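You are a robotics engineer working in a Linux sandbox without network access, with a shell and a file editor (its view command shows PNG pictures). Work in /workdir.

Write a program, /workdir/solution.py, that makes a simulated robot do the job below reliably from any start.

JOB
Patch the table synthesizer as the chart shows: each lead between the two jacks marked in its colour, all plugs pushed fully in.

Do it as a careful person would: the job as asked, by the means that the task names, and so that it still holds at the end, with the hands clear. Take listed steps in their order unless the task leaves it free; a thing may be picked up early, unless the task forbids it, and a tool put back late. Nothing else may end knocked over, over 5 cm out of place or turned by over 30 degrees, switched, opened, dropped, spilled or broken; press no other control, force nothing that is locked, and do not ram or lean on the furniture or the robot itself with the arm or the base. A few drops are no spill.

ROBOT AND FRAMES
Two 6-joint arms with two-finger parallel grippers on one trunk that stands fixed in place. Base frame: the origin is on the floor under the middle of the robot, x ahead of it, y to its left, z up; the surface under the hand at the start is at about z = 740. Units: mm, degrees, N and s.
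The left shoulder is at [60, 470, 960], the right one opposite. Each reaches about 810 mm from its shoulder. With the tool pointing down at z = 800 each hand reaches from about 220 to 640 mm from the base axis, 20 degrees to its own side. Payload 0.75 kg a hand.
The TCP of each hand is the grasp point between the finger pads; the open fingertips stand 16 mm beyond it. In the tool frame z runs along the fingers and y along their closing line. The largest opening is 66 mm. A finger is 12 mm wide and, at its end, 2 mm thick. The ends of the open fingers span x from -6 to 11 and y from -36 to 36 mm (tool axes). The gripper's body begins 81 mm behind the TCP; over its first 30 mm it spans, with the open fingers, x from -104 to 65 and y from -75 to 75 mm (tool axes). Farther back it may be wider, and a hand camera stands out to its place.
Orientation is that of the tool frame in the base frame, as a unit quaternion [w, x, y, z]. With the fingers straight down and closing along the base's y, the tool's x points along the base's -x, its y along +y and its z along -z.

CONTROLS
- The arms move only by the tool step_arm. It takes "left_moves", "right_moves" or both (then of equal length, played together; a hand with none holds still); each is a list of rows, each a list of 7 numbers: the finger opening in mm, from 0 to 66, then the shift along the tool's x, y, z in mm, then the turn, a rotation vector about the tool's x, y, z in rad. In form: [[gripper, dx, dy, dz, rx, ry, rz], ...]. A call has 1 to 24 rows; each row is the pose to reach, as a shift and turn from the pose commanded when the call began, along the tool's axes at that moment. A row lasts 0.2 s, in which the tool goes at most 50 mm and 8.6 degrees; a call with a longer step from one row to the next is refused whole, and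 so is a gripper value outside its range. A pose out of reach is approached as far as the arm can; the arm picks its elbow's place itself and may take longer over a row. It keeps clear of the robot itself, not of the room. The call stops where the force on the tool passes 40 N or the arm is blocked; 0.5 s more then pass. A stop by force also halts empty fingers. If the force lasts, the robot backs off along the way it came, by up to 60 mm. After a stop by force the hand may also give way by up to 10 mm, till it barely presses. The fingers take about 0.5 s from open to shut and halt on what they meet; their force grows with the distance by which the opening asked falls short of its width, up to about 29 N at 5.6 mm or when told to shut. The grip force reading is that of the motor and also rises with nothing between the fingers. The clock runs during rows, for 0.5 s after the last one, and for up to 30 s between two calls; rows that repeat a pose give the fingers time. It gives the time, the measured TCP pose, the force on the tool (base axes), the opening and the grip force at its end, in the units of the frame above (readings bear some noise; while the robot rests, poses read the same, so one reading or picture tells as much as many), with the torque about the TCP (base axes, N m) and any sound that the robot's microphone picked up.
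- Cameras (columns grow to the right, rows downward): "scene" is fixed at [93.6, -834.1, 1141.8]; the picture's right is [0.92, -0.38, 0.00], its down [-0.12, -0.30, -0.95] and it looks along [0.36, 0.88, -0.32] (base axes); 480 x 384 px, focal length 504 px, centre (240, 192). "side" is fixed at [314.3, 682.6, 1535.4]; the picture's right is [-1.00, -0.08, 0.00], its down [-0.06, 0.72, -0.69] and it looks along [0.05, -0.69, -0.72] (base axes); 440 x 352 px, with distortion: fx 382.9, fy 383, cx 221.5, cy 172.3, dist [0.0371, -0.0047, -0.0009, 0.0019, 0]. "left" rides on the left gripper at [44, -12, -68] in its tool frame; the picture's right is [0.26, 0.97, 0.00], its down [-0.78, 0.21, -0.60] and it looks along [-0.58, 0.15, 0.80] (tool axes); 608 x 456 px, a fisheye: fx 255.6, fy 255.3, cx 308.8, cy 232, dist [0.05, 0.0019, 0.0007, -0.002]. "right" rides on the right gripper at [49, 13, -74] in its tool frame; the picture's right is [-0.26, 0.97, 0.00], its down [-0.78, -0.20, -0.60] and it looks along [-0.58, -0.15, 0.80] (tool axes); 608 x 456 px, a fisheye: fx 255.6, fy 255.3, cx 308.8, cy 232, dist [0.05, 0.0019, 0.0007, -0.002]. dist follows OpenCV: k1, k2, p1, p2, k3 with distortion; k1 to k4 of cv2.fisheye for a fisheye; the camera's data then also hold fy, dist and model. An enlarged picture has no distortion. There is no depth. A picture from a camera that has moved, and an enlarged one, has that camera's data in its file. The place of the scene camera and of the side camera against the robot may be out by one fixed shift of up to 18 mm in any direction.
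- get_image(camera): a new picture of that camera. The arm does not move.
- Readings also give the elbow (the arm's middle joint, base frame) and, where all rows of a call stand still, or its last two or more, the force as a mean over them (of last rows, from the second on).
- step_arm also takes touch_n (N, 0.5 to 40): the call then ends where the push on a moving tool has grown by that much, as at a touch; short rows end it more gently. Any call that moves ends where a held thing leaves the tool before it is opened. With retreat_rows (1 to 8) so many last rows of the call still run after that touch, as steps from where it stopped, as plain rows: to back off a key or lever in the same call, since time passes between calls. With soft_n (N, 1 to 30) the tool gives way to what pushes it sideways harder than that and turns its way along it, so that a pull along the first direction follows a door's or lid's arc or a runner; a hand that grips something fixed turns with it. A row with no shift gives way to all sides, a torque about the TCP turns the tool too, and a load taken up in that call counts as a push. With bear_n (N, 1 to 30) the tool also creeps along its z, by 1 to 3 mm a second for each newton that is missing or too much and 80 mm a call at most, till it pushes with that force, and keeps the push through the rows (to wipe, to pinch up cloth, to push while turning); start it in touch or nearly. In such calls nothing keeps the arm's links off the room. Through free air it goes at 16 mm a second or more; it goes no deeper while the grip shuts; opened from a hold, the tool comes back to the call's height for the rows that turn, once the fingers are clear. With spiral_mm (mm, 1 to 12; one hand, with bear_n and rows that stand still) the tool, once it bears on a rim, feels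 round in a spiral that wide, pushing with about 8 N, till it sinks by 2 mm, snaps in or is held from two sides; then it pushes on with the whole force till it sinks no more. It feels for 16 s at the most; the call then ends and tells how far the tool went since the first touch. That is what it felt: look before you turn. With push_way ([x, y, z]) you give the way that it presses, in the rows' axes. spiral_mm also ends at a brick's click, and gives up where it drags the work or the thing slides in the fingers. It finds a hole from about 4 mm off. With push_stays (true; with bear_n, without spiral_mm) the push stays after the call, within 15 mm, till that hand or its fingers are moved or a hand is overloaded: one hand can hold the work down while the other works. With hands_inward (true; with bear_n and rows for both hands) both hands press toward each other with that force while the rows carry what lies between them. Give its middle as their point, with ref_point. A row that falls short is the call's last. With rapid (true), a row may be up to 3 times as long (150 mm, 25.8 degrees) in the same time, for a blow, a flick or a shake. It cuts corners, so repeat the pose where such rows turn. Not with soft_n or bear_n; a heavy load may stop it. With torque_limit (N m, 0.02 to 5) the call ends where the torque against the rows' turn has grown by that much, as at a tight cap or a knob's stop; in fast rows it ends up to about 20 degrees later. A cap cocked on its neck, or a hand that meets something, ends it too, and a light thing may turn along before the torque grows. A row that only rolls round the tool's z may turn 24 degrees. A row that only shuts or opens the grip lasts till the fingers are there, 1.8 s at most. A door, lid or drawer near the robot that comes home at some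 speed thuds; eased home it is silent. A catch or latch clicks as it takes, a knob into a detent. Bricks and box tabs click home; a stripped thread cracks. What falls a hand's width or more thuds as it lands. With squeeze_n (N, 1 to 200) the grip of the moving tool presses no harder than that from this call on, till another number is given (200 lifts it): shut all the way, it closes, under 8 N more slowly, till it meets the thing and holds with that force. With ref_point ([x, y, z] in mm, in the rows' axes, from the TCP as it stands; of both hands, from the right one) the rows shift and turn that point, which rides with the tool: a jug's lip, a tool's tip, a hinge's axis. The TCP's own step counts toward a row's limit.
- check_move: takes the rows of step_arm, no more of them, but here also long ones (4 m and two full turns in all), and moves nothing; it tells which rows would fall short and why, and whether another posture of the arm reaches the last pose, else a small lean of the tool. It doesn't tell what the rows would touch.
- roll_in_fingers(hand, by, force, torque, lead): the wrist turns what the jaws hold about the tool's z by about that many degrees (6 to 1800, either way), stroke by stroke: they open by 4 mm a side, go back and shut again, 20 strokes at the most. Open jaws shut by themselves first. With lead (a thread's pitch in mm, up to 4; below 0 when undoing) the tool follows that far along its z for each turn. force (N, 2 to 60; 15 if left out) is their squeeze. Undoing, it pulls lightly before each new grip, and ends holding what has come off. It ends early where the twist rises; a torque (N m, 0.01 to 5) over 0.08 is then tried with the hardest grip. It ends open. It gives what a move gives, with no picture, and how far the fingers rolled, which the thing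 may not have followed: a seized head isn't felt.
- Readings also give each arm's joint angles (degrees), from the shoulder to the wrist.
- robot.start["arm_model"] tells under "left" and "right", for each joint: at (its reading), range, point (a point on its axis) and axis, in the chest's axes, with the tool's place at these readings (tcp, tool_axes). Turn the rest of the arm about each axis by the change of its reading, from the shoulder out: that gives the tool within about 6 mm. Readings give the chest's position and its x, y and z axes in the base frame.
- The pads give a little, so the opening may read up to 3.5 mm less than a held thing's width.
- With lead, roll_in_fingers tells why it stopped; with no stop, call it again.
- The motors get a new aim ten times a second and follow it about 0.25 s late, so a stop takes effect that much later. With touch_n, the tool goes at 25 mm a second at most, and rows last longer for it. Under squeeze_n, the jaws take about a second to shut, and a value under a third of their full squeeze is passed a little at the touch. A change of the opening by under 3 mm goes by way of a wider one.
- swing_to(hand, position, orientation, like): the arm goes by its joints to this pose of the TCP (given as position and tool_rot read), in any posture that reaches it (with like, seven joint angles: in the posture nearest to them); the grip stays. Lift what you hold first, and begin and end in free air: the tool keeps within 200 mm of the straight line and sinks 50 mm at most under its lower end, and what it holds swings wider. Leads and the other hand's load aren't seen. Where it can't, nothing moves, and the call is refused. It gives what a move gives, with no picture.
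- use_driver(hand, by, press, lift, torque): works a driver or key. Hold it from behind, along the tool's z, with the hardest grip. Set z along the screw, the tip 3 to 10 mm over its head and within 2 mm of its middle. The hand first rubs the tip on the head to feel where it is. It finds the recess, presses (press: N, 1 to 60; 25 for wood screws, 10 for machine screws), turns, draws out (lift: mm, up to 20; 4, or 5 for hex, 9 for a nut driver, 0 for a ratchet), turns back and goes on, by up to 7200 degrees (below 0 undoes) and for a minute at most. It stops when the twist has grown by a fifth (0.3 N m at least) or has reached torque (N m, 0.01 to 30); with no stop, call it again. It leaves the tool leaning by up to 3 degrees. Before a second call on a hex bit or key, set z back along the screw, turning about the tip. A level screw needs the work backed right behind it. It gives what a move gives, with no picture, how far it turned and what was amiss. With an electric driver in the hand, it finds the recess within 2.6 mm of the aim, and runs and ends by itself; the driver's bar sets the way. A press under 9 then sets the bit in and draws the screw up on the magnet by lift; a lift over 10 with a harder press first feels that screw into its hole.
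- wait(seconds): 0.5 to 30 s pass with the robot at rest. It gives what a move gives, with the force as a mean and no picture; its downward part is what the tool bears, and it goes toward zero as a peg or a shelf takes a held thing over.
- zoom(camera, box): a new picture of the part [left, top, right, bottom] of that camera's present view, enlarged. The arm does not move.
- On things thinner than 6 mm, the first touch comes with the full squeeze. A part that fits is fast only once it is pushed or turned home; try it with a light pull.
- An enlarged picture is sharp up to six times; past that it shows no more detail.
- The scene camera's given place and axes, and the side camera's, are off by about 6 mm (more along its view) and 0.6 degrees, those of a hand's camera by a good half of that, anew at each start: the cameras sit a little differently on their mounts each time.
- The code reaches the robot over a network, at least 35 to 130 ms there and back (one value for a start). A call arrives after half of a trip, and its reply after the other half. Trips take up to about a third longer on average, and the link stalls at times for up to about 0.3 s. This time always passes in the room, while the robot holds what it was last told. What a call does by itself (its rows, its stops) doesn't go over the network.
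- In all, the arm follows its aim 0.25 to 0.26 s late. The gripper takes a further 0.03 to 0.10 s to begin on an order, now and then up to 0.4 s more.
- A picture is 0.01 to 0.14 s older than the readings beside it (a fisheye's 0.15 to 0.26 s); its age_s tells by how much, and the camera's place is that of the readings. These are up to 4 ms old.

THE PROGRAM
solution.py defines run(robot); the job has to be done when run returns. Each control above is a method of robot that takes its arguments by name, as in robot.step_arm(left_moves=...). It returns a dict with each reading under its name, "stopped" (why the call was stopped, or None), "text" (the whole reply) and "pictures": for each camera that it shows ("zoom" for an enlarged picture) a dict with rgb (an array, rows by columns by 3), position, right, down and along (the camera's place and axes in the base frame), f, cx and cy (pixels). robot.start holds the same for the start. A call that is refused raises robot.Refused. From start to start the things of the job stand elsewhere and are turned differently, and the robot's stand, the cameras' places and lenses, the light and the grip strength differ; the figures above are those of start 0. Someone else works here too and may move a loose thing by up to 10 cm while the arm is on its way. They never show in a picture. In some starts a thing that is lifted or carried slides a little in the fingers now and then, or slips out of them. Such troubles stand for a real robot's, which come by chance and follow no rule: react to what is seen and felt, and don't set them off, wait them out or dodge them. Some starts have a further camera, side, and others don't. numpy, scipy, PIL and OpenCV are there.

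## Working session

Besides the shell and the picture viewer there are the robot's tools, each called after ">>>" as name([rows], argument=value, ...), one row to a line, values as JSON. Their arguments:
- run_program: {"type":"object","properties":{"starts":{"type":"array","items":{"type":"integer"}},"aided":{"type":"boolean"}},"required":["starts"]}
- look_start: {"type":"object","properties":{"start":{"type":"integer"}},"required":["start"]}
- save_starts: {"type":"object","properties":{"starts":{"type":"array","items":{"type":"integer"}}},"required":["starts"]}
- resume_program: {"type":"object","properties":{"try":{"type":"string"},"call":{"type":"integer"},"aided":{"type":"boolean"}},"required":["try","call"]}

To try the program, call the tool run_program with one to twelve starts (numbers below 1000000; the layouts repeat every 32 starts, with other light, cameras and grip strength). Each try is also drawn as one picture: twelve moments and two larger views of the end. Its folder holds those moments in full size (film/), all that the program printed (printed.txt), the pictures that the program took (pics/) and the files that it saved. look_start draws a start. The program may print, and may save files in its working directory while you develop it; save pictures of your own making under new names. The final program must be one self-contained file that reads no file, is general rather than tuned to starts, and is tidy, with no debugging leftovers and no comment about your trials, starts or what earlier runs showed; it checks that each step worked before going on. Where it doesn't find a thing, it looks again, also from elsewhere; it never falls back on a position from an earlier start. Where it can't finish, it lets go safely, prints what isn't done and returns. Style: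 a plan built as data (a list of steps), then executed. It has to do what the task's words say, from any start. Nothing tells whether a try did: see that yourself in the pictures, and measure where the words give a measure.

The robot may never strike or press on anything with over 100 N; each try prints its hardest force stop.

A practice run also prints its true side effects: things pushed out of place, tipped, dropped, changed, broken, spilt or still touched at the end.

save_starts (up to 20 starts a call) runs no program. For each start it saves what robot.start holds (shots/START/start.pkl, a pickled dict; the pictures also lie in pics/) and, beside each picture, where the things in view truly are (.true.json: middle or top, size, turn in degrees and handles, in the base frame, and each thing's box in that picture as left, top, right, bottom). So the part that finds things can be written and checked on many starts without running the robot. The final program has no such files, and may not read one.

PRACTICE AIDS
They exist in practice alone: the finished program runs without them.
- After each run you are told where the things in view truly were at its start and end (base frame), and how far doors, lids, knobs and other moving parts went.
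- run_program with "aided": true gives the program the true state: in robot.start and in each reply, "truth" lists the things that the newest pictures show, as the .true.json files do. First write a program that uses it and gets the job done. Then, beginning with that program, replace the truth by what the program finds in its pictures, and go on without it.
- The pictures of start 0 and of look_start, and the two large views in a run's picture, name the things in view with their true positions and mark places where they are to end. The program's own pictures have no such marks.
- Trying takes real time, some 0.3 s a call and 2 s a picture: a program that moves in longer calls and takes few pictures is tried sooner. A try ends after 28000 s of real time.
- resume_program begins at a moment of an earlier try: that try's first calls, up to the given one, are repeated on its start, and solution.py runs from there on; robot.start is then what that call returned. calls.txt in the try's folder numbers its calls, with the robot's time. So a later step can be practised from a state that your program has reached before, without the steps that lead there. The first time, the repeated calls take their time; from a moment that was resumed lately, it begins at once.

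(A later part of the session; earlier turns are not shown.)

```bash
cd /workdir && cat src/30_plug.py src/32_held.py src/35_chart.py
```

```text
# ---------------------------------------------------------------- the plugs

# For each colour: the range of its hue in degrees, and the saturations at which it begins and is full.
PALETTE = {"red": (-8, 9, 0.15, 0.5), "orange": (16, 34, 0.35, 0.62), "yellow": (43, 75, 0.1, 0.4),
           "green": (105, 160, 0.12, 0.42), "blue": (200, 238, 0.2, 0.52), "purple": (255, 295, 0.1, 0.38),
           "pink": (305, 345, 0.05, 0.2)}
COLOURS = [*PALETTE, "black"]
BODY, RADIUS, PIN, TAIL = 13.0, 6.0, 27.0, 23.0  # from the body's middle to its ends, side, tip and tail


def balanced_hsv(rgb):
    """Hue, saturation and value after the picture's greys have been made neutral."""
    some = rgb[::4, ::4].reshape(-1, 3).astype(np.float32) + 1
    greys = some[(some.max(1) > 70) & (some.max(1) < 250) & (some.min(1) > 0.7 * some.max(1))]
    cast = np.median(greys / greys.mean(1, keepdims=True), 0) if len(greys) > 300 else 1
    return cv2.cvtColor(cv2.GaussianBlur(np.float32(rgb / cast / 255), (0, 0), 0.7), cv2.COLOR_RGB2HSV)


def likeness(hsv, colour):
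    """How much each pixel looks like a lead of this colour, from 0 to 1."""
    hue, saturation, value = np.moveaxis(hsv, -1, 0)
    if colour == "black":
        return np.clip((0.5 - value) / 0.25, 0, 1) * np.clip((0.14 - saturation * value) / 0.06, 0, 1)
    low, high, faint, full = PALETTE[colour]
    off = np.abs((hue - (low + high) / 2 + 180) % 360 - 180) - (high - low) / 2
    saturation = saturation * np.clip(value / 0.12, 0, 1)
    return np.clip(1 - off / 6, 0, 1) * np.clip((saturation - faint) / (full - faint), 0, 1)


def turned_outline(view, middle, axis, sides, rims):
    """The outline of a turned part, as pairs of pixels: a point on it and one 1 mm outside.

    Sides are (place along the axis, radius); rims also tell which way they face and at what angles to sample.
    """
    middle, axis = middle[..., None, :], unit(axis)[..., None, :]
    sight = middle - view.pose.p
    side = unit(np.cross(axis, sight))
    across, forward = np.cross(side, axis), np.cross(unit(sight), side)
    along, radii = np.transpose(sides)[..., None]
    points = [middle + axis * along + side * radii * sign for sign in (1, -1)]
    normals = [side * sign + 0 * along for sign in (1, -1)]
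    for place, radius, facing, degrees in rims:
        cos, sin = np.cos(np.radians(degrees))[:, None], np.sin(np.radians(degrees))[:, None]
        slant = np.sum(unit(sight + axis * place) * axis, -1, keepdims=True)
        points.append(middle + axis * place + radius * (side * cos - across * sin * facing * np.sign(slant)))
        normals.append(unit(side * cos * np.abs(slant) + forward * sin * facing))
    points, normals = np.concatenate(points, -2), np.concatenate(normals, -2)
    return view.project(np.stack([points, points + normals], -2))


def coloured_outline(view, middle, axis):
    sides = [(a, RADIUS) for a in np.linspace(-11, 11, 7)] + [(-16, 3.6), (-19, 3.15), (-22, 2.75), (-26, 2), (-29, 2)]
    rims = [(BODY, RADIUS, 1, (20, 32, 45, 58, 122, 135, 148, 160)), (-12.3, RADIUS, -1, (20, 30, 40, 140, 150, 160))]
    return turned_outline(view, middle, axis, sides, rims)


def fine_outline(view, middle, axis):
    """The outline of a plug so near that its pin and the steps of its body show."""
    sides = ([(a, 1.75) for a in np.linspace(17, 24.5, 7)] + [(26, 1.3)] + [(a, RADIUS) for a in np.linspace(-11, 12, 10)]
             + [(a, 5.82 + 0.14 * a) for a in np.linspace(-22, -16, 5)])
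    rims = [(PIN, 0.9, 1, (50, 75, 105, 130)), (BODY, RADIUS, 1, (20, 30, 40, 50, 60, 120, 130, 140, 150, 160)),
            (-12.3, RADIUS, -1, (15, 25, 35, 45, 135, 145, 155, 165)), (-TAIL, 2.6, -1, (25, 155))]
    return turned_outline(view, middle, axis, sides, rims)


class Plug:
    """A plug's place: the middle of its body and the direction of its pin."""

    def __init__(self, middle, axis, support=0.0):
        self.middle, self.axis, self.support = np.array(middle, float), unit(axis), support

    def at(self, along):
        return self.middle + np.multiply.outer(along, self.axis)


def height_of(middles, axes):
    """How far the lowest points of plugs lie above the table or the panel."""
    ends = middles[..., None, :] + np.array([[-BODY], [BODY], [PIN]]) * axes[..., None, :]
    radii = np.array([RADIUS, RADIUS, 1]) * np.hypot(axes[..., :1], axes[..., 1:2])
    return np.min(ends[..., 2] - radii - ground_under(ends), -1)


def unrest(middles, axes):
    """How unlikely it is that plugs rest like this: sunk in, afloat or with the pin raised."""
    return 0.06 * np.tanh(np.abs(height_of(middles, axes)) / 20) + 0.2 * np.maximum(axes[..., 2], 0) ** 2


def plug_of(values):
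    """The middle and the axis of plugs given as x, y, z, bearing and dip."""
    bearing, dip = values[..., 3], values[..., 4]
    return values[..., :3], np.stack([np.cos(bearing) * np.cos(dip), np.sin(bearing) * np.cos(dip), -np.sin(dip)], -1)


def spot_plugs(view, field, plausible):
    """The thick spots of the field at plausible places, the likeliest first: score, place and guesses at a plug."""
    thickness = cv2.distanceTransform(np.uint8(np.nan_to_num(field) > 0.5), cv2.DIST_L2, 5)
    cells, radii = peaks(cv2.GaussianBlur(thickness, (0, 0), 1), 1.8, 7)
    spots = view.on_level(cells[:, ::-1], RADIUS)
    spots = np.where(ground_under(spots)[:, None] < 0, view.on_level(cells[:, ::-1], TABLE + RADIUS), spots)
    sizes = (radii + 0.5) * norm(spots - view.pose.p) / view.focal[0]
    dips, bearings, along = np.meshgrid((0, 0.4, 0.8, 1.2), np.arange(24) * np.pi / 12, (-7, 0, 7), indexing="ij")
    found = []
    for index in np.argsort(np.abs(sizes - 6.5)):
        spot, sight = spots[index], spots[index] - view.pose.p
        if not (3.8 < sizes[index] < 15 and plausible(spot)) or any(norm(spot - other[1]) < 8 for other in found):
            continue
        guesses = np.stack(np.broadcast_arrays(*spot, bearings, dips), -1)
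        guesses[..., :3] += along[..., None] * plug_of(guesses)[1] + 18 * dips[..., None] * sight / sight[2]
        guesses = guesses.reshape(4, 72, 5)
        scores = contrast(field, coloured_outline(view, *plug_of(guesses)), 2.5)
        ahead = np.cos(guesses[..., 3] - guesses[0, np.argmax(scores.max(0)), 3]) > 0
        best = [guesses[range(4), np.argmax(scores + 9 * half, 1)] for half in (ahead, ~ahead)]
        found.append((scores.max(), spot, np.concatenate(best)))
        if len(found) == 25:
            break
    return sorted((find for find in found if find[0] > 0.38), key=lambda find: -find[0])


def find_plugs(view, field, plausible):
    """The loose plugs that the field of an enlarged picture shows, the surest first."""
    def outline(values):
        return coloured_outline(view, *plug_of(values))

    starts = [guesses for _, _, guesses in spot_plugs(view, field, plausible)[:5]]
    if not starts:
        return []
    values = fit_outline(outline, field, np.concatenate(starts), [20, 20, 20, 0.4, 0.25], (5, 4, 3, 2, 1.5, 1, 0.7, 0.5))
    supports = contrast(field, outline(values), 0.35) - unrest(*plug_of(values))
    plugs = []
    for index in np.argsort(-supports):
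        middle, axis = plug_of(values[index])
        sight, height = middle - view.pose.p, height_of(middle, axis)
        if norm(sight) > 170 and abs(height) < 0.06 * -sight[2]:  # from afar the ground tells the distance better
            middle = middle - sight * height / sight[2]
        apart = [norm(np.cross(plug.at([-8, 0, 8]) - middle, unit(sight))).min() > 8 for plug in plugs]
        if supports[index] > 0.4 and all(apart):
            plugs.append(Plug(middle, axis, supports[index]))
    return plugs


def sharpness(view, pairs, tolerance):
    """How clearly the picture has an edge within so many mm of each outline, from 0 to 1."""
    points, outward = pairs[..., 0, :], (pairs[..., 1, :] - pairs[..., 0, :]) * tolerance
    image = cv2.GaussianBlur(np.sqrt(np.float32(view.rgb) / 255), (0, 0), 0.7 * np.median(norm(outward[0])))
    change = norm(sample(image, points + outward) - sample(image, points - outward))
    return np.mean(change / (change + 0.1), -1)


def find_held_plug(view, mount, slant, doubt):
    """The plug between the fingers, in tool axes, if it stands about `slant` degrees off the tool's z."""
    view = copy.copy(view)
    view.pose = mount
    mean, spread = np.array([-6, 0.5, 0, np.radians(slant), 0]), np.array([3, 2, 0.4, np.radians(doubt), 0.02])

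    def unpack(values):
        along, off, aside, angle, wobble = np.moveaxis(values, -1, 0)
        sin, cos = np.sin(angle), np.cos(angle)
        middle = HINGE + np.stack([along * sin + off * cos, aside, along * cos - off * sin], -1)
        return middle, np.stack([sin, wobble, cos], -1)

    def score(guesses, tolerance):
        oddness = norm((guesses - mean) / spread) ** 2
        return sharpness(view, fine_outline(view, *unpack(guesses)), tolerance) - 0.002 * oddness

    values, support = evolve(score, scatter(mean, spread, 3000), np.geomspace(0.6, 0.1, 11), 500)
    return Plug(*unpack(values), support)


# ---------------------------------------------------------------- the chart
# It is an enlarged drawing of the panel and leans on a stand behind the synthesizer.

CHART_MARKS = 1.16 * np.r_[JACKS, KNOBS]
CHART_STAND = Pose(turn([0, -np.pi / 3, 0]), [315, 0, 51])
# Each ink's red, green and blue as parts of the paper's.
INKS = {"red": (0.85, 0.27, 0.26), "orange": (1.1, 0.59, 0.2), "yellow": (1.06, 0.92, 0.16), "green": (0.26, 0.7, 0.37),
        "blue": (0.24, 0.42, 0.88), "purple": (0.54, 0.33, 0.8), "pink": (1.08, 0.68, 0.9), "black": (0.23, 0.22, 0.24)}


def find_discs(view, radius):
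    """Pixels and roundness of all round marks of about this radius."""
    ink = cv2.GaussianBlur(view.rgb.min(2), (0, 0), 0.6)
    paper = cv2.dilate(ink, np.ones((int(3 * radius),) * 2))
    discs = []
    for level in (0.6, 0.75):
        for outline in cv2.findContours(np.uint8(ink < level * paper), cv2.RETR_LIST, cv2.CHAIN_APPROX_NONE)[0]:
            area = -cv2.contourArea(outline, True)
            if 0.4 < area / (np.pi * radius ** 2) < 2:
                middle, reach = cv2.minEnclosingCircle(outline)
                if area > 0.62 * np.pi * reach ** 2 and all(norm(np.subtract(middle, d[:2])) > radius for d in discs):
                    discs.append((*outline[:, 0].mean(0), area / (np.pi * reach ** 2)))
    return np.reshape(discs, (-1, 3))


def locate_chart(view):
    """The chart's pose, or None."""
    discs = find_discs(view, 8.7 * view.focal[0] / norm(CHART_STAND.p - view.pose.p))
    if len(discs) < 12:
        return None
    guess = CHART_STAND.inverse() @ view.pose
    spread = np.array([60, 60, 4, 0.01, 0.03, 0.25])
    slopes = spread * slopes_of(lambda twist: guess.twist_to(CHART_STAND.nudged(twist).inverse() @ view.pose),
                                np.zeros(6), spread * 1e-3)
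    camera, pairs, lead = match_lattice(CHART_MARKS, view.bearings(discs[:, :2]), discs[:, 2], guess,
                                        slopes @ slopes.T + np.diag(np.repeat([15, 0.02], 3) ** 2))
    return view.pose @ camera.inverse() if len(pairs) >= 12 and lead > 10 else None


def ink_misfits(view, chart, hidden):
    """For each jack, how unlike each colour its mark is, and last how unlike an empty ring. NaN is unseen."""
    def shades(radius):
        circle = np.array([radius * heading(a) for a in range(0, 360, 20)])
        return np.median(sample(view.rgb, view.project(chart(CHART_MARKS[:len(JACKS), None] + circle))), 1) / 255

    middle, paper = shades(3), np.maximum(shades(11), shades(13))
    rim = np.min([shades(radius).mean(1) for radius in (5, 6, 7)], 0)
    glare = np.where(paper.min(1, keepdims=True) > 0.96, np.linspace(1, 2.6, 12), np.linspace(0.9, 1.25, 12))
    expected = np.minimum(paper[:, None, None] * glare[:, None, :, None] * np.array(list(INKS.values()))[:, None], 1)
    ringed = np.clip(1 - rim / middle.mean(1), 0, 0.3)
    misfits = np.c_[norm(expected - middle[:, None, None]).min(2) / paper.mean(1, keepdims=True) + ringed[:, None], 0.6 - 2 * ringed]
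    pixels = view.project(chart(CHART_MARKS[:len(JACKS)]))
    return np.where((view.shows(pixels, 10) & (sample(np.uint8(hidden), pixels) == 0))[:, None], misfits, np.nan)


def patches_from(misfits):
    """The two jacks of each colour that suit these misfits best; None unless the reading is clear."""
    kinds = np.minimum(np.arange(len(JACKS)) // 2, len(INKS))
    jacks, slots = linear_sum_assignment(misfits[:, kinds])
    if np.any(misfits[jacks, kinds[slots]] > np.minimum(misfits.min(1) + 0.05, 0.4)):
        return None
    return {colour: tuple(jacks[kinds[slots] == kind]) for kind, colour in enumerate(INKS)}
```

```bash
cd /workdir && cat src/40_arm.py src/50_hand.py
```

```text
# ---------------------------------------------------------------- the arms

JOINTS = [0, 1, 3, 4, 5, 6]
SOFTNESS = np.radians([0.22, 0.22, 0.25, 0.4, 0.4, 0.4]) / 1000  # per N mm


def about_y(angle):
    c, s = np.cos(angle), np.sin(angle)
    return np.array([[c, 0, s], [0, 1, 0], [-s, 0, c]])


def about_z(angle):
    c, s = np.cos(angle), np.sin(angle)
    return np.array([[c, -s, 0], [s, c, 0], [0, 0, 1]])


class Linkage:
    """One arm's kinematics in the base frame."""

    def __init__(self, model, chest):
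        points = np.array(model["point"])
        upper = points[3] - points[1]
        self.shoulder = np.round(chest) + points[1]
        self.lengths = norm(np.array([upper, points[5] - points[3], model["tcp"] - points[5]]))
        ahead = np.cross(model["axis"][1], UP)
        self.crook = np.arctan2(upper @ ahead, upper[2]) - np.radians(model["at"][1])
        self.limits = np.radians(model["range"])[JOINTS]

    def tool(self, q):
        waist = about_z(-q[0])
        forearm = waist @ about_y(q[1] + q[2])
        axes = forearm @ about_z(-q[3]) @ about_y(q[4]) @ about_z(-q[5])
        links = [waist @ about_y(q[1] + self.crook)[:, 2], forearm[:, 2], axes[:, 2]]
        return Pose(axes, self.shoulder + self.lengths @ links)

    def joints(self, tool):
        upper, fore, hand = self.lengths
        wrist = tool.p - hand * tool.R[:, 2] - self.shoulder
        bend = np.arccos(np.clip((wrist @ wrist - upper ** 2 - fore ** 2) / (2 * upper * fore), -1, 1))
        lean = np.arctan2(np.hypot(*wrist[:2]), wrist[2]) - np.arctan2(fore * np.sin(bend), upper + fore * np.cos(bend))
        waist = np.arctan2(wrist[1], wrist[0])
        m = (about_z(waist) @ about_y(lean + bend)).T @ tool.R
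        return np.array([-waist, lean - self.crook, bend + self.crook, -np.arctan2(m[1, 2], m[0, 2]),
                         np.arccos(np.clip(m[2, 2], -1, 1)), -np.arctan2(m[2, 1], -m[2, 0])])

    def lags(self, q):
        """The angles by which the joints rest behind their aims after turning backward, and forward."""
        tool = self.tool(q)
        outreach = norm((tool([0, 0, -0.6 * self.lengths[2]]) - self.shoulder)[:2]) - 330
        return np.radians([[-0.14, -0.93 - 0.0047 * outreach, -0.38, -0.13, -0.2, -0.1],
                           [0.14, 0.81 - 0.0013 * outreach, 0.38, 0.13, 0.2, 0.1]])

    def give(self, q, force):
        """The angles by which the joints give when the fingers push with this force."""
        return SOFTNESS * (force @ slopes_of(lambda angles: self.tool(angles)(HINGE), q, np.full(6, 1e-4)))


class Calibration:
    """A Kalman filter over the panel's pose and each arm's joint offsets and camera mount."""

    ARM_SPREAD = np.repeat([0.04, 6, 0.008], [6, 3, 3])

    def __init__(self):
        self.state = np.zeros(28)
        self.spread = np.r_[60, 60, 2, 0.2, self.ARM_SPREAD, self.ARM_SPREAD]
        self.covariance = np.diag(self.spread ** 2)

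    @staticmethod
    def panel(state):
        return Pose(about_z(state[3]), state[:3])

    def expect(self, measure, noise):
        """The slopes and the covariance of something that depends on the state."""
        slopes = slopes_of(measure, self.state, self.spread * 1e-3)
        covariance = slopes @ self.covariance @ slopes.T
        return slopes, covariance + np.diag(np.square(noise) + 0.005 * np.diag(covariance))

    def learn(self, slopes, before, change, after):
        """Takes in that the thing expected turned out changed by so much, with this covariance."""
        gain = self.covariance @ slopes.T @ np.linalg.inv(before)
        self.state = self.state + gain @ change
        self.covariance = self.covariance - gain @ (before - after) @ gain.T


def tool_axes(facing, lean=0.0, sway=0.0):
    """Fingers down and the camera looking toward `facing`; a lean points the fingers that way too."""
    axes = about_z(np.radians(facing)) @ turn([np.radians(sway), 0, 0]) @ about_y(-np.radians(lean))
    return axes * [-1, 1, -1]


def placed(axes, point, on_tool=GRIP):
    """The tool's pose that brings a point of the tool to a point of the room."""
    return Pose(axes, point - axes @ on_tool)


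class Hand:
    """One arm with its gripper and camera. Poses are true ones, in the panel's frame."""

    def __init__(self, robot, name, calibration):
        self.robot, self.name, self.calibration = robot, name, calibration
        self.side = 1 if name == "left" else -1
        first = 4 if name == "left" else 16
        self.offsets, self.mount_error = slice(first, first + 6), slice(first + 6, first + 12)
        self.linkage = Linkage(robot.start["arm_model"][name], robot.start["chest position"])
        self.note(robot.start)
        self.aim, self.opening = self.reading, 66.0
        self.lens = View(robot.start["pictures"][name])
        self.told_mount = self.reading.inverse() @ self.lens.told

    def note(self, reply):
        self.reply = reply
        axes = Rotation.from_quat(np.roll(reply[self.name + "_tool_rot"], -1)).as_matrix()
        self.reading = Pose(axes, reply[self.name + "_position"])
        self.angles = self.linkage.joints(self.reading)
        self.gap = reply[self.name + "_finger_gap"]

    def tool_at(self, angles, state):
        return Calibration.panel(state).inverse() @ self.linkage.tool(angles + state[self.offsets])

    def mount_at(self, state):
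        return self.told_mount.nudged(state[self.mount_error])

    @property
    def pose(self):
        return self.tool_at(self.angles, self.calibration.state)

    @property
    def mount(self):
        return self.mount_at(self.calibration.state)

    def angles_for(self, pose):
        state = self.calibration.state
        return self.linkage.joints(Calibration.panel(state) @ pose) - state[self.offsets]

    def strain(self, pose):
        """A cost for the arm's posture at this pose; infinite where it is out of reach."""
        q = self.angles_for(pose)
        low, high = self.linkage.limits.T
        ease = np.degrees(min(3 * min(*(q - low), *(high - q)) - 0.1, q[2] - 0.42, q[4] - 0.25, 1.6 - abs(q[3])))
        return max(12 - ease, 0) ** 2 / 25 if ease > 0 else np.inf

    def way_through(self, goals, pace):
        """Joint angles along straight lines through the goals, one set for each row."""
        way, here = [], self.angles
        for goal in goals:
            there = self.angles_for(goal)
            start, end = self.linkage.tool(here).p, self.linkage.tool(there).p
            turns = [self.linkage.tool(q).R for q in np.linspace(here, there, 5)]
            swing = sum(norm(turn_vector(a.T @ b)) for a, b in zip(turns, turns[1:]))
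            count = int(max(norm(end - start) / pace, swing / 0.135)) + 1
            for part in np.arange(1, count) / count:
                axes = self.linkage.tool(here + (there - here) * part).R
                way.append(self.linkage.joints(Pose(axes, start + (end - start) * part)))
            way.append(there)
            here = there
        return way

    def move(self, *goals, opening=None, pace=42, rest=0, push=None, **options):
        """Goes through the goals, aiming each joint ahead by its lag. Tells whether it got there unhindered.

        Moves that may end in touch with something give the force with which to push on it.
        """
        self.opening = self.opening if opening is None else opening
        force = Calibration.panel(self.calibration.state).R @ (np.zeros(3) if push is None else push)
        aims, last, trend = [self.aim], self.angles, np.full(6, 0.5)
        for angles in self.way_through(goals, pace):
            trend, last = np.clip(trend + (angles - last) / 0.003, 0, 1), angles
            backward, forward = self.linkage.lags(angles)
            aim = self.linkage.tool(angles + backward + trend * (forward - backward) + self.linkage.give(angles, force))
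            previous, twist = aims[-1], aims[-1].twist_to(aim)
            count = int(max(norm(twist[:3]) / 49, norm(twist[3:]) / 0.148)) + 1
            aims += [previous.nudged(twist * (i + 1) / count) for i in range(count)]
        unhindered = self.play(aims[1:] + aims[-1:] * rest or aims, options)
        trusted = [1, trend[1] > 0.9, 1, 1, 1, 1]
        miss = self.linkage.tool(last).twist_to(self.linkage.tool(last + (self.angles - last) * trusted))
        if unhindered and goals and push is None and norm(miss[:3]) < 15:
            self.aim = self.aim.nudged(0.4 * miss)
        return unhindered

    def play(self, aims, options):
        while aims:
            steps = [self.aim.inverse() @ aim for aim in aims[:20]]
            rows = [[float(v) for v in (self.opening, *step.p, *turn_vector(step.R))] for step in steps]
            self.note(self.robot.step_arm(**{self.name + "_moves": rows}, **options))
            self.aim, aims = aims[len(rows) - 1], aims[len(rows):]
            if self.reply["stopped"]:
                self.aim = self.reading
                return False
        return True

    def picture(self, around=None, size=180):
        """A picture from the hand's camera, enlarged round a point if one is given."""
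        self.lens.pose = self.pose @ self.mount
        if around is None:
            return View(self.robot.get_image(camera=self.name)["pictures"][self.name], self.lens.pose)
        limit = np.array(self.lens.rgb.shape[1::-1]) - size
        corner = np.clip(self.lens.project(around) - np.divide(size, 2), 0, limit)
        box = [int(v) for v in (*corner, *(corner + size))]
        return View(self.robot.zoom(camera=self.name, box=box)["pictures"]["zoom"], self.lens.pose)

    def hidden(self, view):
        """The pixels of a picture just taken that show the fingers or the lens's rim."""
        mask = finger_mask(view, view.pose @ self.mount.inverse(), self.gap)
        return mask | ~view.shows(np.stack(np.indices(mask.shape)[::-1], -1))

    def take_bearings(self, view):
        """Corrects the view's pose and the calibration by the jacks in it. Tells whether it could."""
        guess = view.pose
        slopes, before = self.calibration.expect(
            lambda state: guess.twist_to(self.tool_at(self.angles, state) @ self.mount_at(state)),
            np.repeat([0.8, 0.003], 3))
        after = locate_camera(view, before)
        if after is not None:
            self.calibration.learn(slopes, before, guess.twist_to(view.pose), after)
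        return after is not None

    def find_fingertips(self):
        """Learns where the camera sits from the fingertips' outline. Tells whether it saw them well."""
        view, mount = self.picture(self.pose(GRIP), 220), self.mount
        view.pose = mount
        grey = cv2.cvtColor(view.rgb, cv2.COLOR_RGB2GRAY).astype(np.float32)
        field = -np.minimum(cv2.GaussianBlur(grey, (0, 0), 1), 130) / 100
        points = np.concatenate([np.linspace(*edge, 14)[1:-1] for edge in FINGER_EDGES]) + [0, self.gap / 2, 0]
        runs = np.repeat(FINGER_EDGES[:, 1] - FINGER_EDGES[:, 0], 12, 0)
        points, runs = np.r_[points, points * [1, -1, 1]], np.r_[runs, runs * [-1, 1, -1]]
        pairs = np.stack([points, points + unit(np.cross(points - mount.p, runs))], 1)
        shifts = np.mgrid[-8:9:1.3, -8:9:1.3, -21:22:3].reshape(3, -1).T @ mount.R.T
        best = shifts[np.argmax(contrast(field, view.project(pairs[::2] + shifts[:, None, None]), 1.2))]
        shift = fit_outline(lambda by: view.project(pairs + by), field, best, [3, 3, 3], (2, 1, 1, 0.5))
        if contrast(field, view.project(pairs + shift), 0.4) < 0.25:
            return False
        slopes, before = self.calibration.expect(lambda state: self.mount_at(state).inverse()(GRIP), np.full(3, 0.25))
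        self.calibration.learn(slopes, before, shift @ mount.R, np.zeros((3, 3)))
        return True
```

```bash
cd /workdir && cat src/60_bench.py
```

```text
# ---------------------------------------------------------------- choosing poses

SLANT = 40  # the angle between the fingers and a plug that is ready to go in
SLANTS = (25, 50)  # the range of that angle that will do
BEHIND = 4  # how far the middle of a held plug is to lie behind the hinge
AJAR = 21  # the opening with which the fingers go round a plug
OVERHEAD = 150  # above the loops of the seated leads
CARRYING = 120  # the height at which a plug is carried over the panel


def slant_of(held):
    return np.degrees(np.arctan2(held.axis[0], held.axis[2]))


def held_at(slant):
    axis = np.array([np.sin(np.radians(slant)), 0, np.cos(np.radians(slant))])
    return Plug(HINGE - BEHIND * axis, axis)


def upright(held, facing, point):
    """The tool's pose that stands the held plug upright with its tip at this point."""
    axes = tool_axes(facing, slant_of(held))
    return placed(turn(np.cross(axes @ held.axis, -UP)) @ axes, point, held.at(PIN))


def seated_in(jack):
    return Plug(JACKS[jack] + BODY * UP, -UP)


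def cheapest(options):
    """Of (cost, choice) pairs, the one of least cost; (inf, None) where none will do."""
    return min([(np.inf, None), *options], key=lambda option: option[0])


class Bench:
    """What stands where, and which poses of a hand keep clear of it."""

    def __init__(self):
        self.seated = {}  # jack: colour
        self.loose = {}  # colour: plugs, as last seen

    def crowding(self, hand, poses, gap, but=None):
        """How badly the hand would be hemmed in at each of these poses."""
        balls = hand_balls(gap, hand.mount)
        points = np.array([pose(balls[:, :3]) for pose in poses])
        margins = balls[:, 3] + np.clip((8 - balls[:, 2]) / 5, -2, 8)
        cost = np.max(np.maximum(margins - clearance(points), 0), 1) ** 2
        rods = [(knob, UP, 5, 11, 0.5) for knob in KNOBS]
        rods += [(plug.at(-9), plug.axis, 18, RADIUS, 0.15) for plugs in self.loose.values() for plug in plugs
                 if but is None or norm(plug.middle - but.middle) > 9]
        rods += [(JACKS[jack], UP, *shape) for jack in self.seated for shape in ((23, RADIUS + 1, 0.5), (36, 3, 0.1), (65, 6, 0.005))]
        for foot, way, length, radius, weight in rods:
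            if norm(foot - points[:, 0]).min() < 150:
                offsets = points - foot
                distance = norm(offsets - np.clip(offsets @ way, 0, length)[..., None] * way) - radius
                cost += weight * np.max(np.maximum(np.maximum(margins, 3) - distance, 0), 1) ** 2
        return cost

    def best_of(self, hand, options, gap, but=None):
        """Of (cost, pose, choice) triples, the cost and choice of the best one within reach."""
        options = [(cost + hand.strain(pose), pose, choice) for cost, pose, choice in options]
        options = [option for option in options if np.isfinite(option[0])]
        crowding = self.crowding(hand, [option[1] for option in options], gap, but) if options else []
        return cheapest((cost + more, choice) for (cost, _, choice), more in zip(options, crowding))

    def outlook(self, hand, target, facing, lean, distance):
        """A pose that shows the target in the free part of the picture, about as asked."""
        eye = hand.mount.p + distance * unit([-0.13, 0, 1])
        options = [((turned ** 2 + 2 * leaned ** 2 + 2 * sway ** 2) / 300,
                    placed(tool_axes(facing + turned, lean + leaned, sway), np.array(target, float), eye))
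                   for turned in (-20, 0, 20) for leaned in (-24, -12, 0, 12, 24) for sway in (-24, -12, 0, 12, 24)]
        return cheapest((cost + hand.strain(pose), pose) for cost, pose in options)[1]

    def grasp(self, hand, plug):
        """The cost and the pose of the best grip on a plug, with its pin on the camera's side."""
        tips = np.array([(x, y, 16) for x in (-1.5, 8.2) for y in (-8, 8)])
        options = []
        for tilt in range(0, 50, 8):
            for way in np.linspace(0, 360, 1 + tilt // 2, endpoint=False):
                fingers = heading(way) * np.sin(np.radians(tilt)) - UP * np.cos(np.radians(tilt))
                slant, across = angle_between(fingers, plug.axis), unit(np.cross(fingers, plug.axis))
                if not SLANT - 6 < slant < 115:
                    continue
                axes = np.column_stack([np.cross(across, fingers), across, fingers])
                for skewed, aside in ((0, 0), (0, -2.5), (0, 2.5), (-0.17, 0), (0.17, 0)):
                    pose = placed(axes @ about_z(skewed), plug.middle + aside * across, held_at(slant).middle)
                    ground = min(ground_under(plug.middle), plug.middle[2] - RADIUS)
                    back = max(ground + 0.5 - pose(tips)[:, 2].min(), 0) / -fingers[2]
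                    cost = (tilt / 22) ** 2 + back ** 2 + abs(aside) / 6 + 10 * abs(skewed) + 2.5 * (slant > SLANT + 6)
                    pose = pose.shifted(-back * fingers)
                    if back < 3.5:
                        options.append((cost, pose, pose))
        return self.best_of(hand, options, AJAR, plug)

    def facing(self, hand, held, jack):
        """The cost and the facing with which the hand best seats the held plug in this jack."""
        bottom = JACKS[jack] - (PIN - BODY) * UP
        return self.best_of(hand, [(((facing + 15 * hand.side) / 50) ** 2, upright(held, facing, bottom), facing)
                                   for facing in range(-120, 121, 6)], AJAR - 3)

    def ledge(self, hand, jack, anchor):
        """The best place on the synthesizer's edge for turning the held plug, and the facing there."""
        places = [([FRONT, y, 0], 0) for y in range(-126, 127, 14)]
        places += [([x, FLANK * hand.side, CASE[1, 1, 2]], -90 * hand.side) for x in range(-48, 113, 16)]
        options = []
        for edge, facing in places:
            cost = (norm(hand.pose.p - edge) + 2 * norm(JACKS[jack] - edge)) / 50
            cost += sum(6 * (norm(JACKS[other] - edge) < 34) for other in self.seated)
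            if anchor is not None:
                cost += max(norm(JACKS[anchor] - edge) - 180, 0) / 5
            elif facing:
                cost += max(abs(JACKS[jack, 1] - edge[1]) - 100, 0) / 5
            pose = placed(tool_axes(facing, 20), edge - 14 * heading(facing) - 25 * UP)
            options.append((cost, pose, (np.array(edge), facing)))
        return self.best_of(hand, options, 12)[1]
```

```bash
cd /workdir && cat src/70_job.py; cat dev/f2.py dev/dbg.py dev/mk.sh
```

```text
# ---------------------------------------------------------------- the job

# Looks over the table: the x and y looked at, facing, lean and distance; y and facing count toward the hand's side.
BESIDE = (50, 275, 90, 0, 230)
LOOKS = [BESIDE, (20, 195, -90, 20, 230), (-85, 90, 0, 20, 230), (50, 70, 0, 12, 270), (-100, 200, -40, 5, 230),
         (170, 170, -30, 10, 260), (50, 420, 90, 0, 260)]


class Setback(Exception):
    """A step did not work out."""


class Job:
    def __init__(self, robot):
        self.calibration, self.bench = Calibration(), Bench()
        self.calibration.state[:3] = 450, 0, 740 - TABLE
        self.hands = [Hand(robot, name, self.calibration) for name in ("left", "right")]
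        self.active, self.parked = self.hands[0], set()
        self.chart, self.patches = CHART_STAND, {}
        self.whereabouts = {}  # colour: about where a loose plug is to be expected
        self.sureness = {}

    # ------------------------------------------------------------ getting about

    def travel(self, hand, *goals, height=OVERHEAD, **options):
        """Goes up to this height, across, and down through the goals."""
        def raised(pose):
            return pose.shifted(UP * max(height - pose(GRIP)[2], 0))

        near = norm((hand.pose.p - goals[0].p)[:2]) < 40
        if not hand.move(*([] if near else [raised(hand.pose), raised(goals[0])]), *goals, rest=1, **options):
            raise Setback(f"the {hand.name} hand was stopped on its way")

    def park(self, hand):
        if hand not in self.parked:
            aside = Pose(tool_axes(10 * hand.side), [340, 450 * hand.side, 990])
            self.travel(hand, Calibration.panel(self.calibration.state).inverse() @ aside)
            self.parked.add(hand)

    def use(self, hand):
        """Makes room for this hand."""
        self.park(self.other(hand))
        self.parked.discard(hand)
        self.active = hand

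    def other(self, hand):
        return self.hands[hand is self.hands[0]]

    def look(self, hand, x, y, facing, lean, distance, z=0, **options):
        """A picture of a place; y and the facing count toward the hand's own side."""
        pose = self.bench.outlook(hand, (x, y * hand.side, z), facing * hand.side, lean, distance)
        if pose is not None:
            self.use(hand)
            self.travel(hand, pose, **options)
        return hand.picture()

    # ------------------------------------------------------------ finding things

    def find_panel(self, hand, **options):
        """Looks for the jacks where they were, and else wherever they have got to."""
        for look in ((-10, 20, -10, 20, 290), (-30, 120, -10, 10, 320), (30, -60, -20, 30, 320), (-90, 0, 0, 5, 300)):
            view = self.look(hand, *look, **options)
            if hand.take_bearings(view) and len(view.free_jacks) > 2:
                return
            known = self.calibration.covariance.copy()
            self.calibration.covariance[:4, :4] += np.diag(np.square([60, 60, 0.5, 0.2]))
            view.pose = hand.pose @ hand.mount
            if hand.take_bearings(view):
                return
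            self.calibration.covariance = known
        raise Setback("the synthesizer's jacks are not to be seen")

    def calibrate(self, hand):
        self.find_panel(hand, opening=50)
        fingers = bearings = 0
        for look in ((0, 30, 0, 20, 240), (0, 60, -60, 5, 200), (-10, 30, -25, 42, 150), (0, 70, 40, 15, 190)):
            bearings += hand.take_bearings(self.look(hand, *look, height=0))
            fingers = fingers or hand.find_fingertips()
        if not fingers or bearings < 2:
            raise Setback(f"the {hand.name} hand could not be measured against the panel")

    def survey(self, hand):
        """Notes which leads lie on this hand's side."""
        view = self.look(hand, *BESIDE, opening=66, height=0)
        for colour, field in self.fields(hand, view, COLOURS).items():
            for score, spot, _ in spot_plugs(view, field, lambda point: self.may_be_plug(view, point))[:1]:
                if score > self.sureness.get(colour, 0):
                    self.sureness[colour], self.whereabouts[colour] = score, spot

    def read_chart(self):
        readings = []
        for y, distance in ((0, 420), (80, 340), (-60, 480)):
            for hand in (self.active, self.other(self.active)):
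                self.look(hand, self.chart.p[0], y, -10, 60, distance, self.chart.p[2] + 10, opening=66)
                view = hand.picture(self.chart.p, np.array([300, 200]))
                chart = locate_chart(view)
                if chart is not None:
                    self.chart = chart
                    readings.append(ink_misfits(view, chart, hand.hidden(view)))
                    self.patches = patches_from(np.ma.masked_invalid(readings).mean(0).filled(1))
                if self.patches:
                    return
        raise Setback("the chart could not be read")

    def may_be_plug(self, view, spot):
        """Whether a loose plug could lie at this spot, with nothing else on the line of sight to it."""
        others = [*(KNOBS + 7 * UP), *self.chart(CHART_MARKS), *(JACKS[jack] + z * UP for jack in self.bench.seated for z in (7, 20))]
        return (-230 < spot[0] < 320 and abs(spot[1]) < 520
                and norm(np.cross(others - spot, unit(spot - view.pose.p))).min() > 8)

    def fields(self, hand, view, colours):
        hsv, hidden = balanced_hsv(view.rgb), hand.hidden(view)
        return {colour: np.where(hidden, np.float32("nan"), likeness(hsv, colour)) for colour in colours}

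    def plugs_near(self, hand, spot, colour):
        """The plugs of this colour in an enlarged picture of a spot. Notes their neighbours too."""
        distance = norm(spot - hand.pose(hand.mount.p))
        view = hand.picture(spot, int(np.clip(80 * hand.lens.focal[0] / distance, 70, 200)))
        found = {name: find_plugs(view, field, lambda point: self.may_be_plug(view, point))
                 for name, field in self.fields(hand, view, COLOURS).items()}
        self.bench.loose = {name: [plug for plug in plugs if plug.support > 0.55] for name, plugs in found.items()}
        return found[colour]

    def search(self, colour):
        """Finds a loose plug of this colour and the hand to take it with."""
        expected = self.whereabouts.get(colour, np.zeros(3))[:2]
        looks = sorted(((hand, look) for hand in self.hands for look in LOOKS),
                       key=lambda pair: norm(expected * [1, pair[0].side] - pair[1][:2]))
        options = []
        for count, (hand, look) in enumerate(looks):
            view = self.look(hand, *look, opening=66)
            if look[1] < FLANK:
                hand.take_bearings(view)
            spots = spot_plugs(view, self.fields(hand, view, [colour])[colour], lambda spot: self.may_be_plug(view, spot))
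            seen = []
            for _, spot, _ in spots[:4]:
                if any(norm(np.cross(spot - plug.middle, unit(spot - view.pose.p))) < 15 for plug in seen):
                    continue
                for plug in self.plugs_near(hand, spot, colour):
                    if plug.support > 0.55:
                        seen.append(plug)
                        options += [(self.bench.grasp(taker, plug)[0] + 150 * (1 - plug.support) ** 2
                                     + 10 * (self.jack_for(taker, colour) is None) + (taker is not hand), (taker, plug))
                                    for taker in self.hands]
                if sum(plug.support > 0.7 for plug in seen) >= len(self.open_jacks(colour)):
                    break
            cost, choice = cheapest(options)
            if cost < 22 * 1.4 ** count:
                self.whereabouts[colour] = choice[1].middle
                return choice
        raise Setback(f"no loose {colour} plug was found within reach")

    def open_jacks(self, colour):
        return [jack for jack in self.patches[colour] if jack not in self.bench.seated]

    def anchor(self, colour):
        """The jack that holds this lead's other plug, if any."""
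        return next((jack for jack in self.patches[colour] if jack in self.bench.seated), None)

    def jack_for(self, hand, colour):
        """The open jack of this colour that suits the hand best; None if it reaches none."""
        options = [(self.bench.facing(hand, held_at(SLANT), jack)[0], jack) for jack in self.open_jacks(colour)]
        rival = min(self.bench.facing(self.other(hand), held_at(SLANT), jack)[0] for _, jack in options)
        return cheapest((cost - hand.side * JACKS[jack, 1] / 10, jack) for cost, jack in options if cost < rival + 25)[1]

    # ------------------------------------------------------------ handling plugs

    def pick(self, hand, plug, colour):
        """Grips the plug and lifts it. Gives the angle at which it lies in the fingers."""
        self.use(hand)
        for _ in range(4):
            pose = self.bench.grasp(hand, plug)[1]
            if pose is None:
                raise Setback(f"the {colour} plug is out of reach")
            standoff = pose.shifted(-32 * pose.R[:, 2])
            off = hand.pose.twist_to(standoff)
            if norm(off[:3]) < 12 and norm(off[3:]) < 0.35:
                break
            self.travel(hand, standoff.shifted(25 * UP), standoff, opening=32)
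            plug = cheapest((norm(near.middle - plug.middle) - 40 * near.support, near)
                            for near in self.plugs_near(hand, plug.middle, colour))[1]
            if plug is None:
                raise Setback(f"the {colour} plug is not where it was seen")
        hand.move(pose.shifted(-18 * pose.R[:, 2]), opening=AJAR, pace=12)
        hand.move(pose, pace=8, push=0 * UP)
        hand.move(opening=0)
        self.bench.loose[colour] = [near for near in self.bench.loose[colour] if near is not plug]
        hand.move(hand.pose.shifted(25 * UP - 10 * pose.R[:, 2]), pace=20)
        self.check_grip(hand)
        return angle_between(pose.R[:, 2], plug.axis)

    def check_grip(self, hand):
        if not 9 < hand.gap < 12.8:
            raise Setback(f"the fingers stand {hand.gap} mm apart, which is not a plug")

    def carry(self, hand, pose, tied):
        """Takes the held plug to a pose beside the synthesizer; a lead that is not tied trails round the corner."""
        here, side = hand.pose, np.sign(hand.pose.p[1])
        way = [pose]
        if not tied and here.p[0] > FRONT > pose.p[0] and abs(here.p[1]) > FLANK:
            way.insert(0, placed(tool_axes(35 * side, 5), [FRONT - 40, side * (FLANK + 45), 35]))
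        over_panel = ground_under(np.linspace(here.p, way[0].p, 12)).max() == 0
        self.travel(hand, *way, height=CARRYING if over_panel else 30, pace=30)

    def turn_plug(self, hand, jack, anchor):
        """Loosens the grip and wipes the plug's tail over the synthesizer's edge, so that its pin swings down."""
        ledge = self.bench.ledge(hand, jack, anchor)
        if ledge is None:
            raise Setback("the synthesizer's edge is out of reach")
        edge, facing = ledge

        def at(x, z):
            return placed(tool_axes(facing, 20), edge + x * heading(facing) + z * UP)

        self.carry(hand, at(-13, 35), anchor is not None)
        self.check_bearings(hand, at(-13, 35))
        self.check_grip(hand)
        hand.move(at(-12, 12), squeeze_n=4, rest=1)
        hand.move(at(-11, -3), at(-9, -12), at(-7, -21), at(-4.5, -22), pace=6, push=0 * UP)
        hand.move(at(-16, -20), squeeze_n=200, pace=6)
        hand.move(at(-20, 50))

    def check_bearings(self, hand, pose):
        """Makes sure that the hand is at this pose, even if the synthesizer has been moved."""
        if not hand.take_bearings(hand.picture()):
            self.find_panel(hand)
            self.travel(hand, pose)

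    def held_plug(self, hand, slant):
        self.check_grip(hand)
        view = hand.picture(hand.pose(HINGE), 170)
        held = find_held_plug(view, hand.mount, slant, 10)
        if held.support < 0.45:
            held = max(held, find_held_plug(view, hand.mount, 70, 25), key=lambda plug: plug.support)
        if held.support < 0.33:
            raise Setback("no plug shows between the fingers")
        return held

    def push_in(self, hand, held, facing, mouth):
        """Sets the pin on the jack's mouth, eases it in and pushes it home. Tells whether it went home."""
        def press(height, force):
            hand.move(upright(held, facing, mouth + height * UP), pace=3, push=force)
            return hand.pose(held.at(PIN)) - mouth

        press(3, None)
        tip = np.zeros(3)
        for force in (2, 3, 4, 5, 7):
            tip = press(min(tip[2], 0) - 1, np.r_[-np.clip(1.5 * tip[:2], -2.5, 2.5), -force])
            if tip[2] < -2.5:
                break
        else:
            return False
        for force in (10, 16, 22):
            press(BODY - PIN, -force * UP)
            if "snap" in hand.reply["text"]:
                return True
        return False

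    def insert(self, hand, held, jack):
        """Seats the held plug in this jack."""
        facing = self.bench.facing(hand, held, jack)[1]
        if facing is None:
            raise Setback("the jack is out of reach")
        above = upright(held, facing, JACKS[jack] + 45 * UP)
        self.travel(hand, above, height=CARRYING, pace=30)
        self.check_bearings(hand, above)
        for offset in [0, 0] + [heading(angle) for angle in (0, 120, 240)]:
            hand.move(upright(held, facing, JACKS[jack] + 8 * UP), pace=15, rest=1)
            hand.take_bearings(hand.picture())
            held = self.held_plug(hand, slant_of(held))
            if not SLANTS[0] - 5 < slant_of(held) < SLANTS[1] + 4:
                raise Setback("the plug has turned in the fingers")
            if self.push_in(hand, held, facing, JACKS[jack] + offset):
                return
            hand.move(hand.pose.shifted(22 * UP), pace=15, push=0 * UP)
        raise Setback("the plug would not go in")

    def let_go(self, hand):
        hand.move(hand.pose, push=0 * UP)
        hand.move(opening=AJAR)
        back = hand.pose.shifted(-70 * hand.pose.R[:, 2])
        hand.move(back, back.shifted(30 * UP), pace=25)

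    def lay_down(self, hand, slant, y, tied):
        """Lays the held plug on the table before the synthesizer."""
        pose = placed(tool_axes(0, 10), [FRONT - 35, y, TABLE + 8 + 23 * max(np.cos(np.radians(slant - 10)), 0)])
        self.carry(hand, pose.shifted(70 * UP), tied)
        hand.move(pose, pace=15, push=0 * UP)
        self.let_go(hand)
        return pose.p

    def pass_across(self, hand, slant, tied):
        """Lays the held plug as far toward the other hand as this one reaches."""
        middle = Calibration.panel(self.calibration.state).inverse()([350, -15 * hand.side, 0])[1]
        y = cheapest((hand.strain(placed(tool_axes(0, 10), [FRONT - 35, y, TABLE])) + abs(y - middle) / 10, y)
                     for y in range(-150, 151, 10))[1]
        return self.lay_down(hand, slant, y, tied)

    def plug_in(self, colour):
        """Seats one more plug of this lead."""
        anchor = self.anchor(colour)
        for _ in range(3):
            hand, plug = self.search(colour)
            slant = self.pick(hand, plug, colour)
            jack = self.jack_for(hand, colour)
            if jack is not None:
                break
            self.whereabouts[colour] = self.pass_across(hand, slant, anchor is not None)
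        else:
            raise Setback(f"the {colour} plug could not be passed to a hand that reaches its jack")
        held = held_at(slant) if slant > SLANTS[1] else self.held_plug(hand, slant)
        for _ in range(2):
            if slant_of(held) > SLANTS[1]:
                self.turn_plug(hand, jack, anchor)
                held = self.held_plug(hand, SLANT)
        trail = self.whereabouts[colour] - JACKS[jack]
        self.whereabouts[colour] = JACKS[jack] + trail * min(1, 200 / norm(trail))
        self.insert(hand, held, jack)
        self.bench.seated[jack] = colour
        self.let_go(hand)

    def recover(self):
        """Frees the working hand of whatever it holds."""
        hand = self.active
        if 9 < hand.gap < AJAR - 2 and hand.pose(GRIP)[2] > 0:
            hand.move(hand.pose.shifted(60 * UP), squeeze_n=200)
            self.lay_down(hand, 50, np.clip(hand.pose.p[1] + 40 * hand.side, -150, 150), True)
        else:
            hand.move(hand.pose.shifted(-20 * UP), squeeze_n=200, push=0 * UP)
            self.let_go(hand)


ORDER=['red','yellow','pink','green','blue','purple','black','orange']
def experiment(robot):
    job=Job(robot);L,R=job.hands
    for h in (L,R): job.calibrate(h);job.survey(h)
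    log(job.whereabouts,job.sureness)
    job.read_chart();log(job.patches)
    for c in ORDER:
        STATE['tag']=c;fails=0
        while job.open_jacks(c) and fails<2 and STATE['clock']<LIMIT:
            try: job.plug_in(c)
            except Setback as e: log('SETBACK',e);print(STATE['n'],c,e);fails+=1;watch(job.calibration,[0,0,0],520);job.recover()
            watch(job.calibration,[0,0,0],520);dump()
    print(sorted(map(int,job.bench.seated)))
    for h in (L,R): job.park(h)
def run(robot):
    try: experiment(Spy(robot))
    except Exception: log(traceback.format_exc());print('EXC')
    dump()
LIMIT=330

# ---------------- development helpers
import pickle, time, sys, traceback
np.set_printoptions(precision=2,suppress=True,linewidth=200)
SNAPS=[];LOG=open('log.txt','w');T0=time.time();STATE={'clock':0,'n':0}
def log(*a): print('[%d %.1f %d]'%(STATE['n'],STATE['clock'],time.time()-T0),*a,file=LOG,flush=True)
class Spy:
    def __init__(s,r): s._r=r;s.start=r.start;s.Refused=r.Refused;STATE['robot']=s
    def __getattr__(s,k):
        def f(**kw):
            r=getattr(s._r,k)(**kw);STATE['n']+=1;STATE['clock']=r.get('clock',STATE['clock'])
            if 'truth' in r: STATE['truth']=r['truth']
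            ex=[l for l in r['text'].split('\n') if not l.startswith(('clock','left_','right_','chest','left joints','right joints'))]
            if ex and k not in('zoom','get_image'): log('   TEXT',' | '.join(ex))
            return r
        return f
_move=Hand.move
def move(s,*g,**kw):
    ok=_move(s,*g,**kw);e=g[-1].twist_to(s.pose) if g else np.zeros(6)
    log(s.name[0],'move',s.pose(GRIP).round(1),'err',e[:3].round(1),np.degrees(e[3:]).round(1),'F',s.reply[s.name+'_wrist_force'],'gap',s.gap,s.reply[s.name+'_finger_force'],'strain %.1f'%s.strain(s.pose),kw or '')
    return ok
Hand.move=move
_pic=Hand.picture
def picture(s,*a,**kw):
    v=_pic(s,*a,**kw);v.n=STATE['n'];v.hand=s.name;v.gap=s.gap;v.tool=s.pose;v.mount=s.mount;v.tag=STATE.get('tag');v.by=sys._getframe(1).f_code.co_name;SNAPS.append(v);return v
Hand.picture=picture
_tb=Hand.take_bearings
def take_bearings(s,v):
    g=v.pose;ok=_tb(s,v);e=g.twist_to(v.pose)
    log(s.name[0],'bearings',ok,e[:3].round(1),np.degrees(e[3:]),ok and len(v.free_jacks));return ok
Hand.take_bearings=take_bearings
def watch(cal,X,size,cam='scene'):
    r=STATE['robot'];v=View(r.start['pictures'][cam]);X=cal.panel(cal.state)(X);u=v.project(X);h=size/2*v.focal[0]/norm(X-v.pose.p)
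    H,W=v.rgb.shape[:2]
    try: r.zoom(camera=cam,box=[int(x) for x in (max(0,u[0]-h*1.25),max(0,u[1]-h),min(W,u[0]+h*1.25),min(H,u[1]+h))])
    except r.Refused as e: log('refused',e)
def dump():
    def plain(x): return (x.R,x.p) if isinstance(x,Pose) else x
    pickle.dump([{k:plain(x) for k,x in v.__dict__.items() if k not in('hsv','fields')} for v in SNAPS],open('snaps.pkl','wb'))
def fmt(x):
    if isinstance(x,Plug): return 'Plug(%s %s th%.0f s%.2f)'%(x.middle.round(1),x.axis,slant_of(x),x.support)
    if isinstance(x,Hand): return x.name[0]
    if isinstance(x,Pose): return 'Pose(%s z%s)'%(x.p.round(),x.R[:,2])
    if isinstance(x,(list,tuple)): return '['+', '.join(map(fmt,x))+']'
    if isinstance(x,float): return '%.1f'%x
    return str(x)
def trace(cls,*names,enter=False):
    for n in names:
        def w(f,n=n):
            def g(s,*a,**k):
                if enter: log('>>',n,fmt(a))
                t=time.process_time();r=f(s,*a,**k);log('<<',n,fmt(a),'->',fmt(r),'cpu %.2f'%(time.process_time()-t));return r
            return g
        setattr(cls,n,w(getattr(cls,n)))
trace(Job,'plug_in','search','pick','turn_plug','insert','pass_across','recover','find_panel',enter=True)
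trace(Job,'plugs_near','held_plug','push_in');trace(Bench,'grasp','ledge');trace(Hand,'find_fingertips')
def dump():
    def plain(x): return (x.R,x.p) if isinstance(x,Pose) else x
    with open('snaps.pkl','ab') as f:
        for v in SNAPS:
            d={k:plain(x) for k,x in v.__dict__.items()};d['rgb']=cv2.imencode('.jpg',v.rgb,[1,97,cv2.IMWRITE_JPEG_SAMPLING_FACTOR,cv2.IMWRITE_JPEG_SAMPLING_FACTOR_444])[1];pickle.dump(d,f)
    SNAPS.clear()

CALLS=open('calls.pkl','wb')
_play=Hand.play
def play(s,aims,options):
    q0=s.angles;ok=_play(s,aims,options)
    pickle.dump(dict(n=STATE['n'],hand=s.name,q0=q0,q=s.angles,aims=np.array([s.linkage.joints(a) for a in aims]),options=options,opening=s.opening,tag=STATE.get('tag'),by=sys._getframe(3).f_code.co_name,
        reply={k:v for k,v in s.reply.items() if k not in('pictures','truth')}),CALLS);CALLS.flush();return ok
Hand.play=play
#!/bin/sh
cd /workdir; cat src/[0-8]*.py dev/dbg.py "$@" > solution.py && python3 -m py_compile solution.py
```

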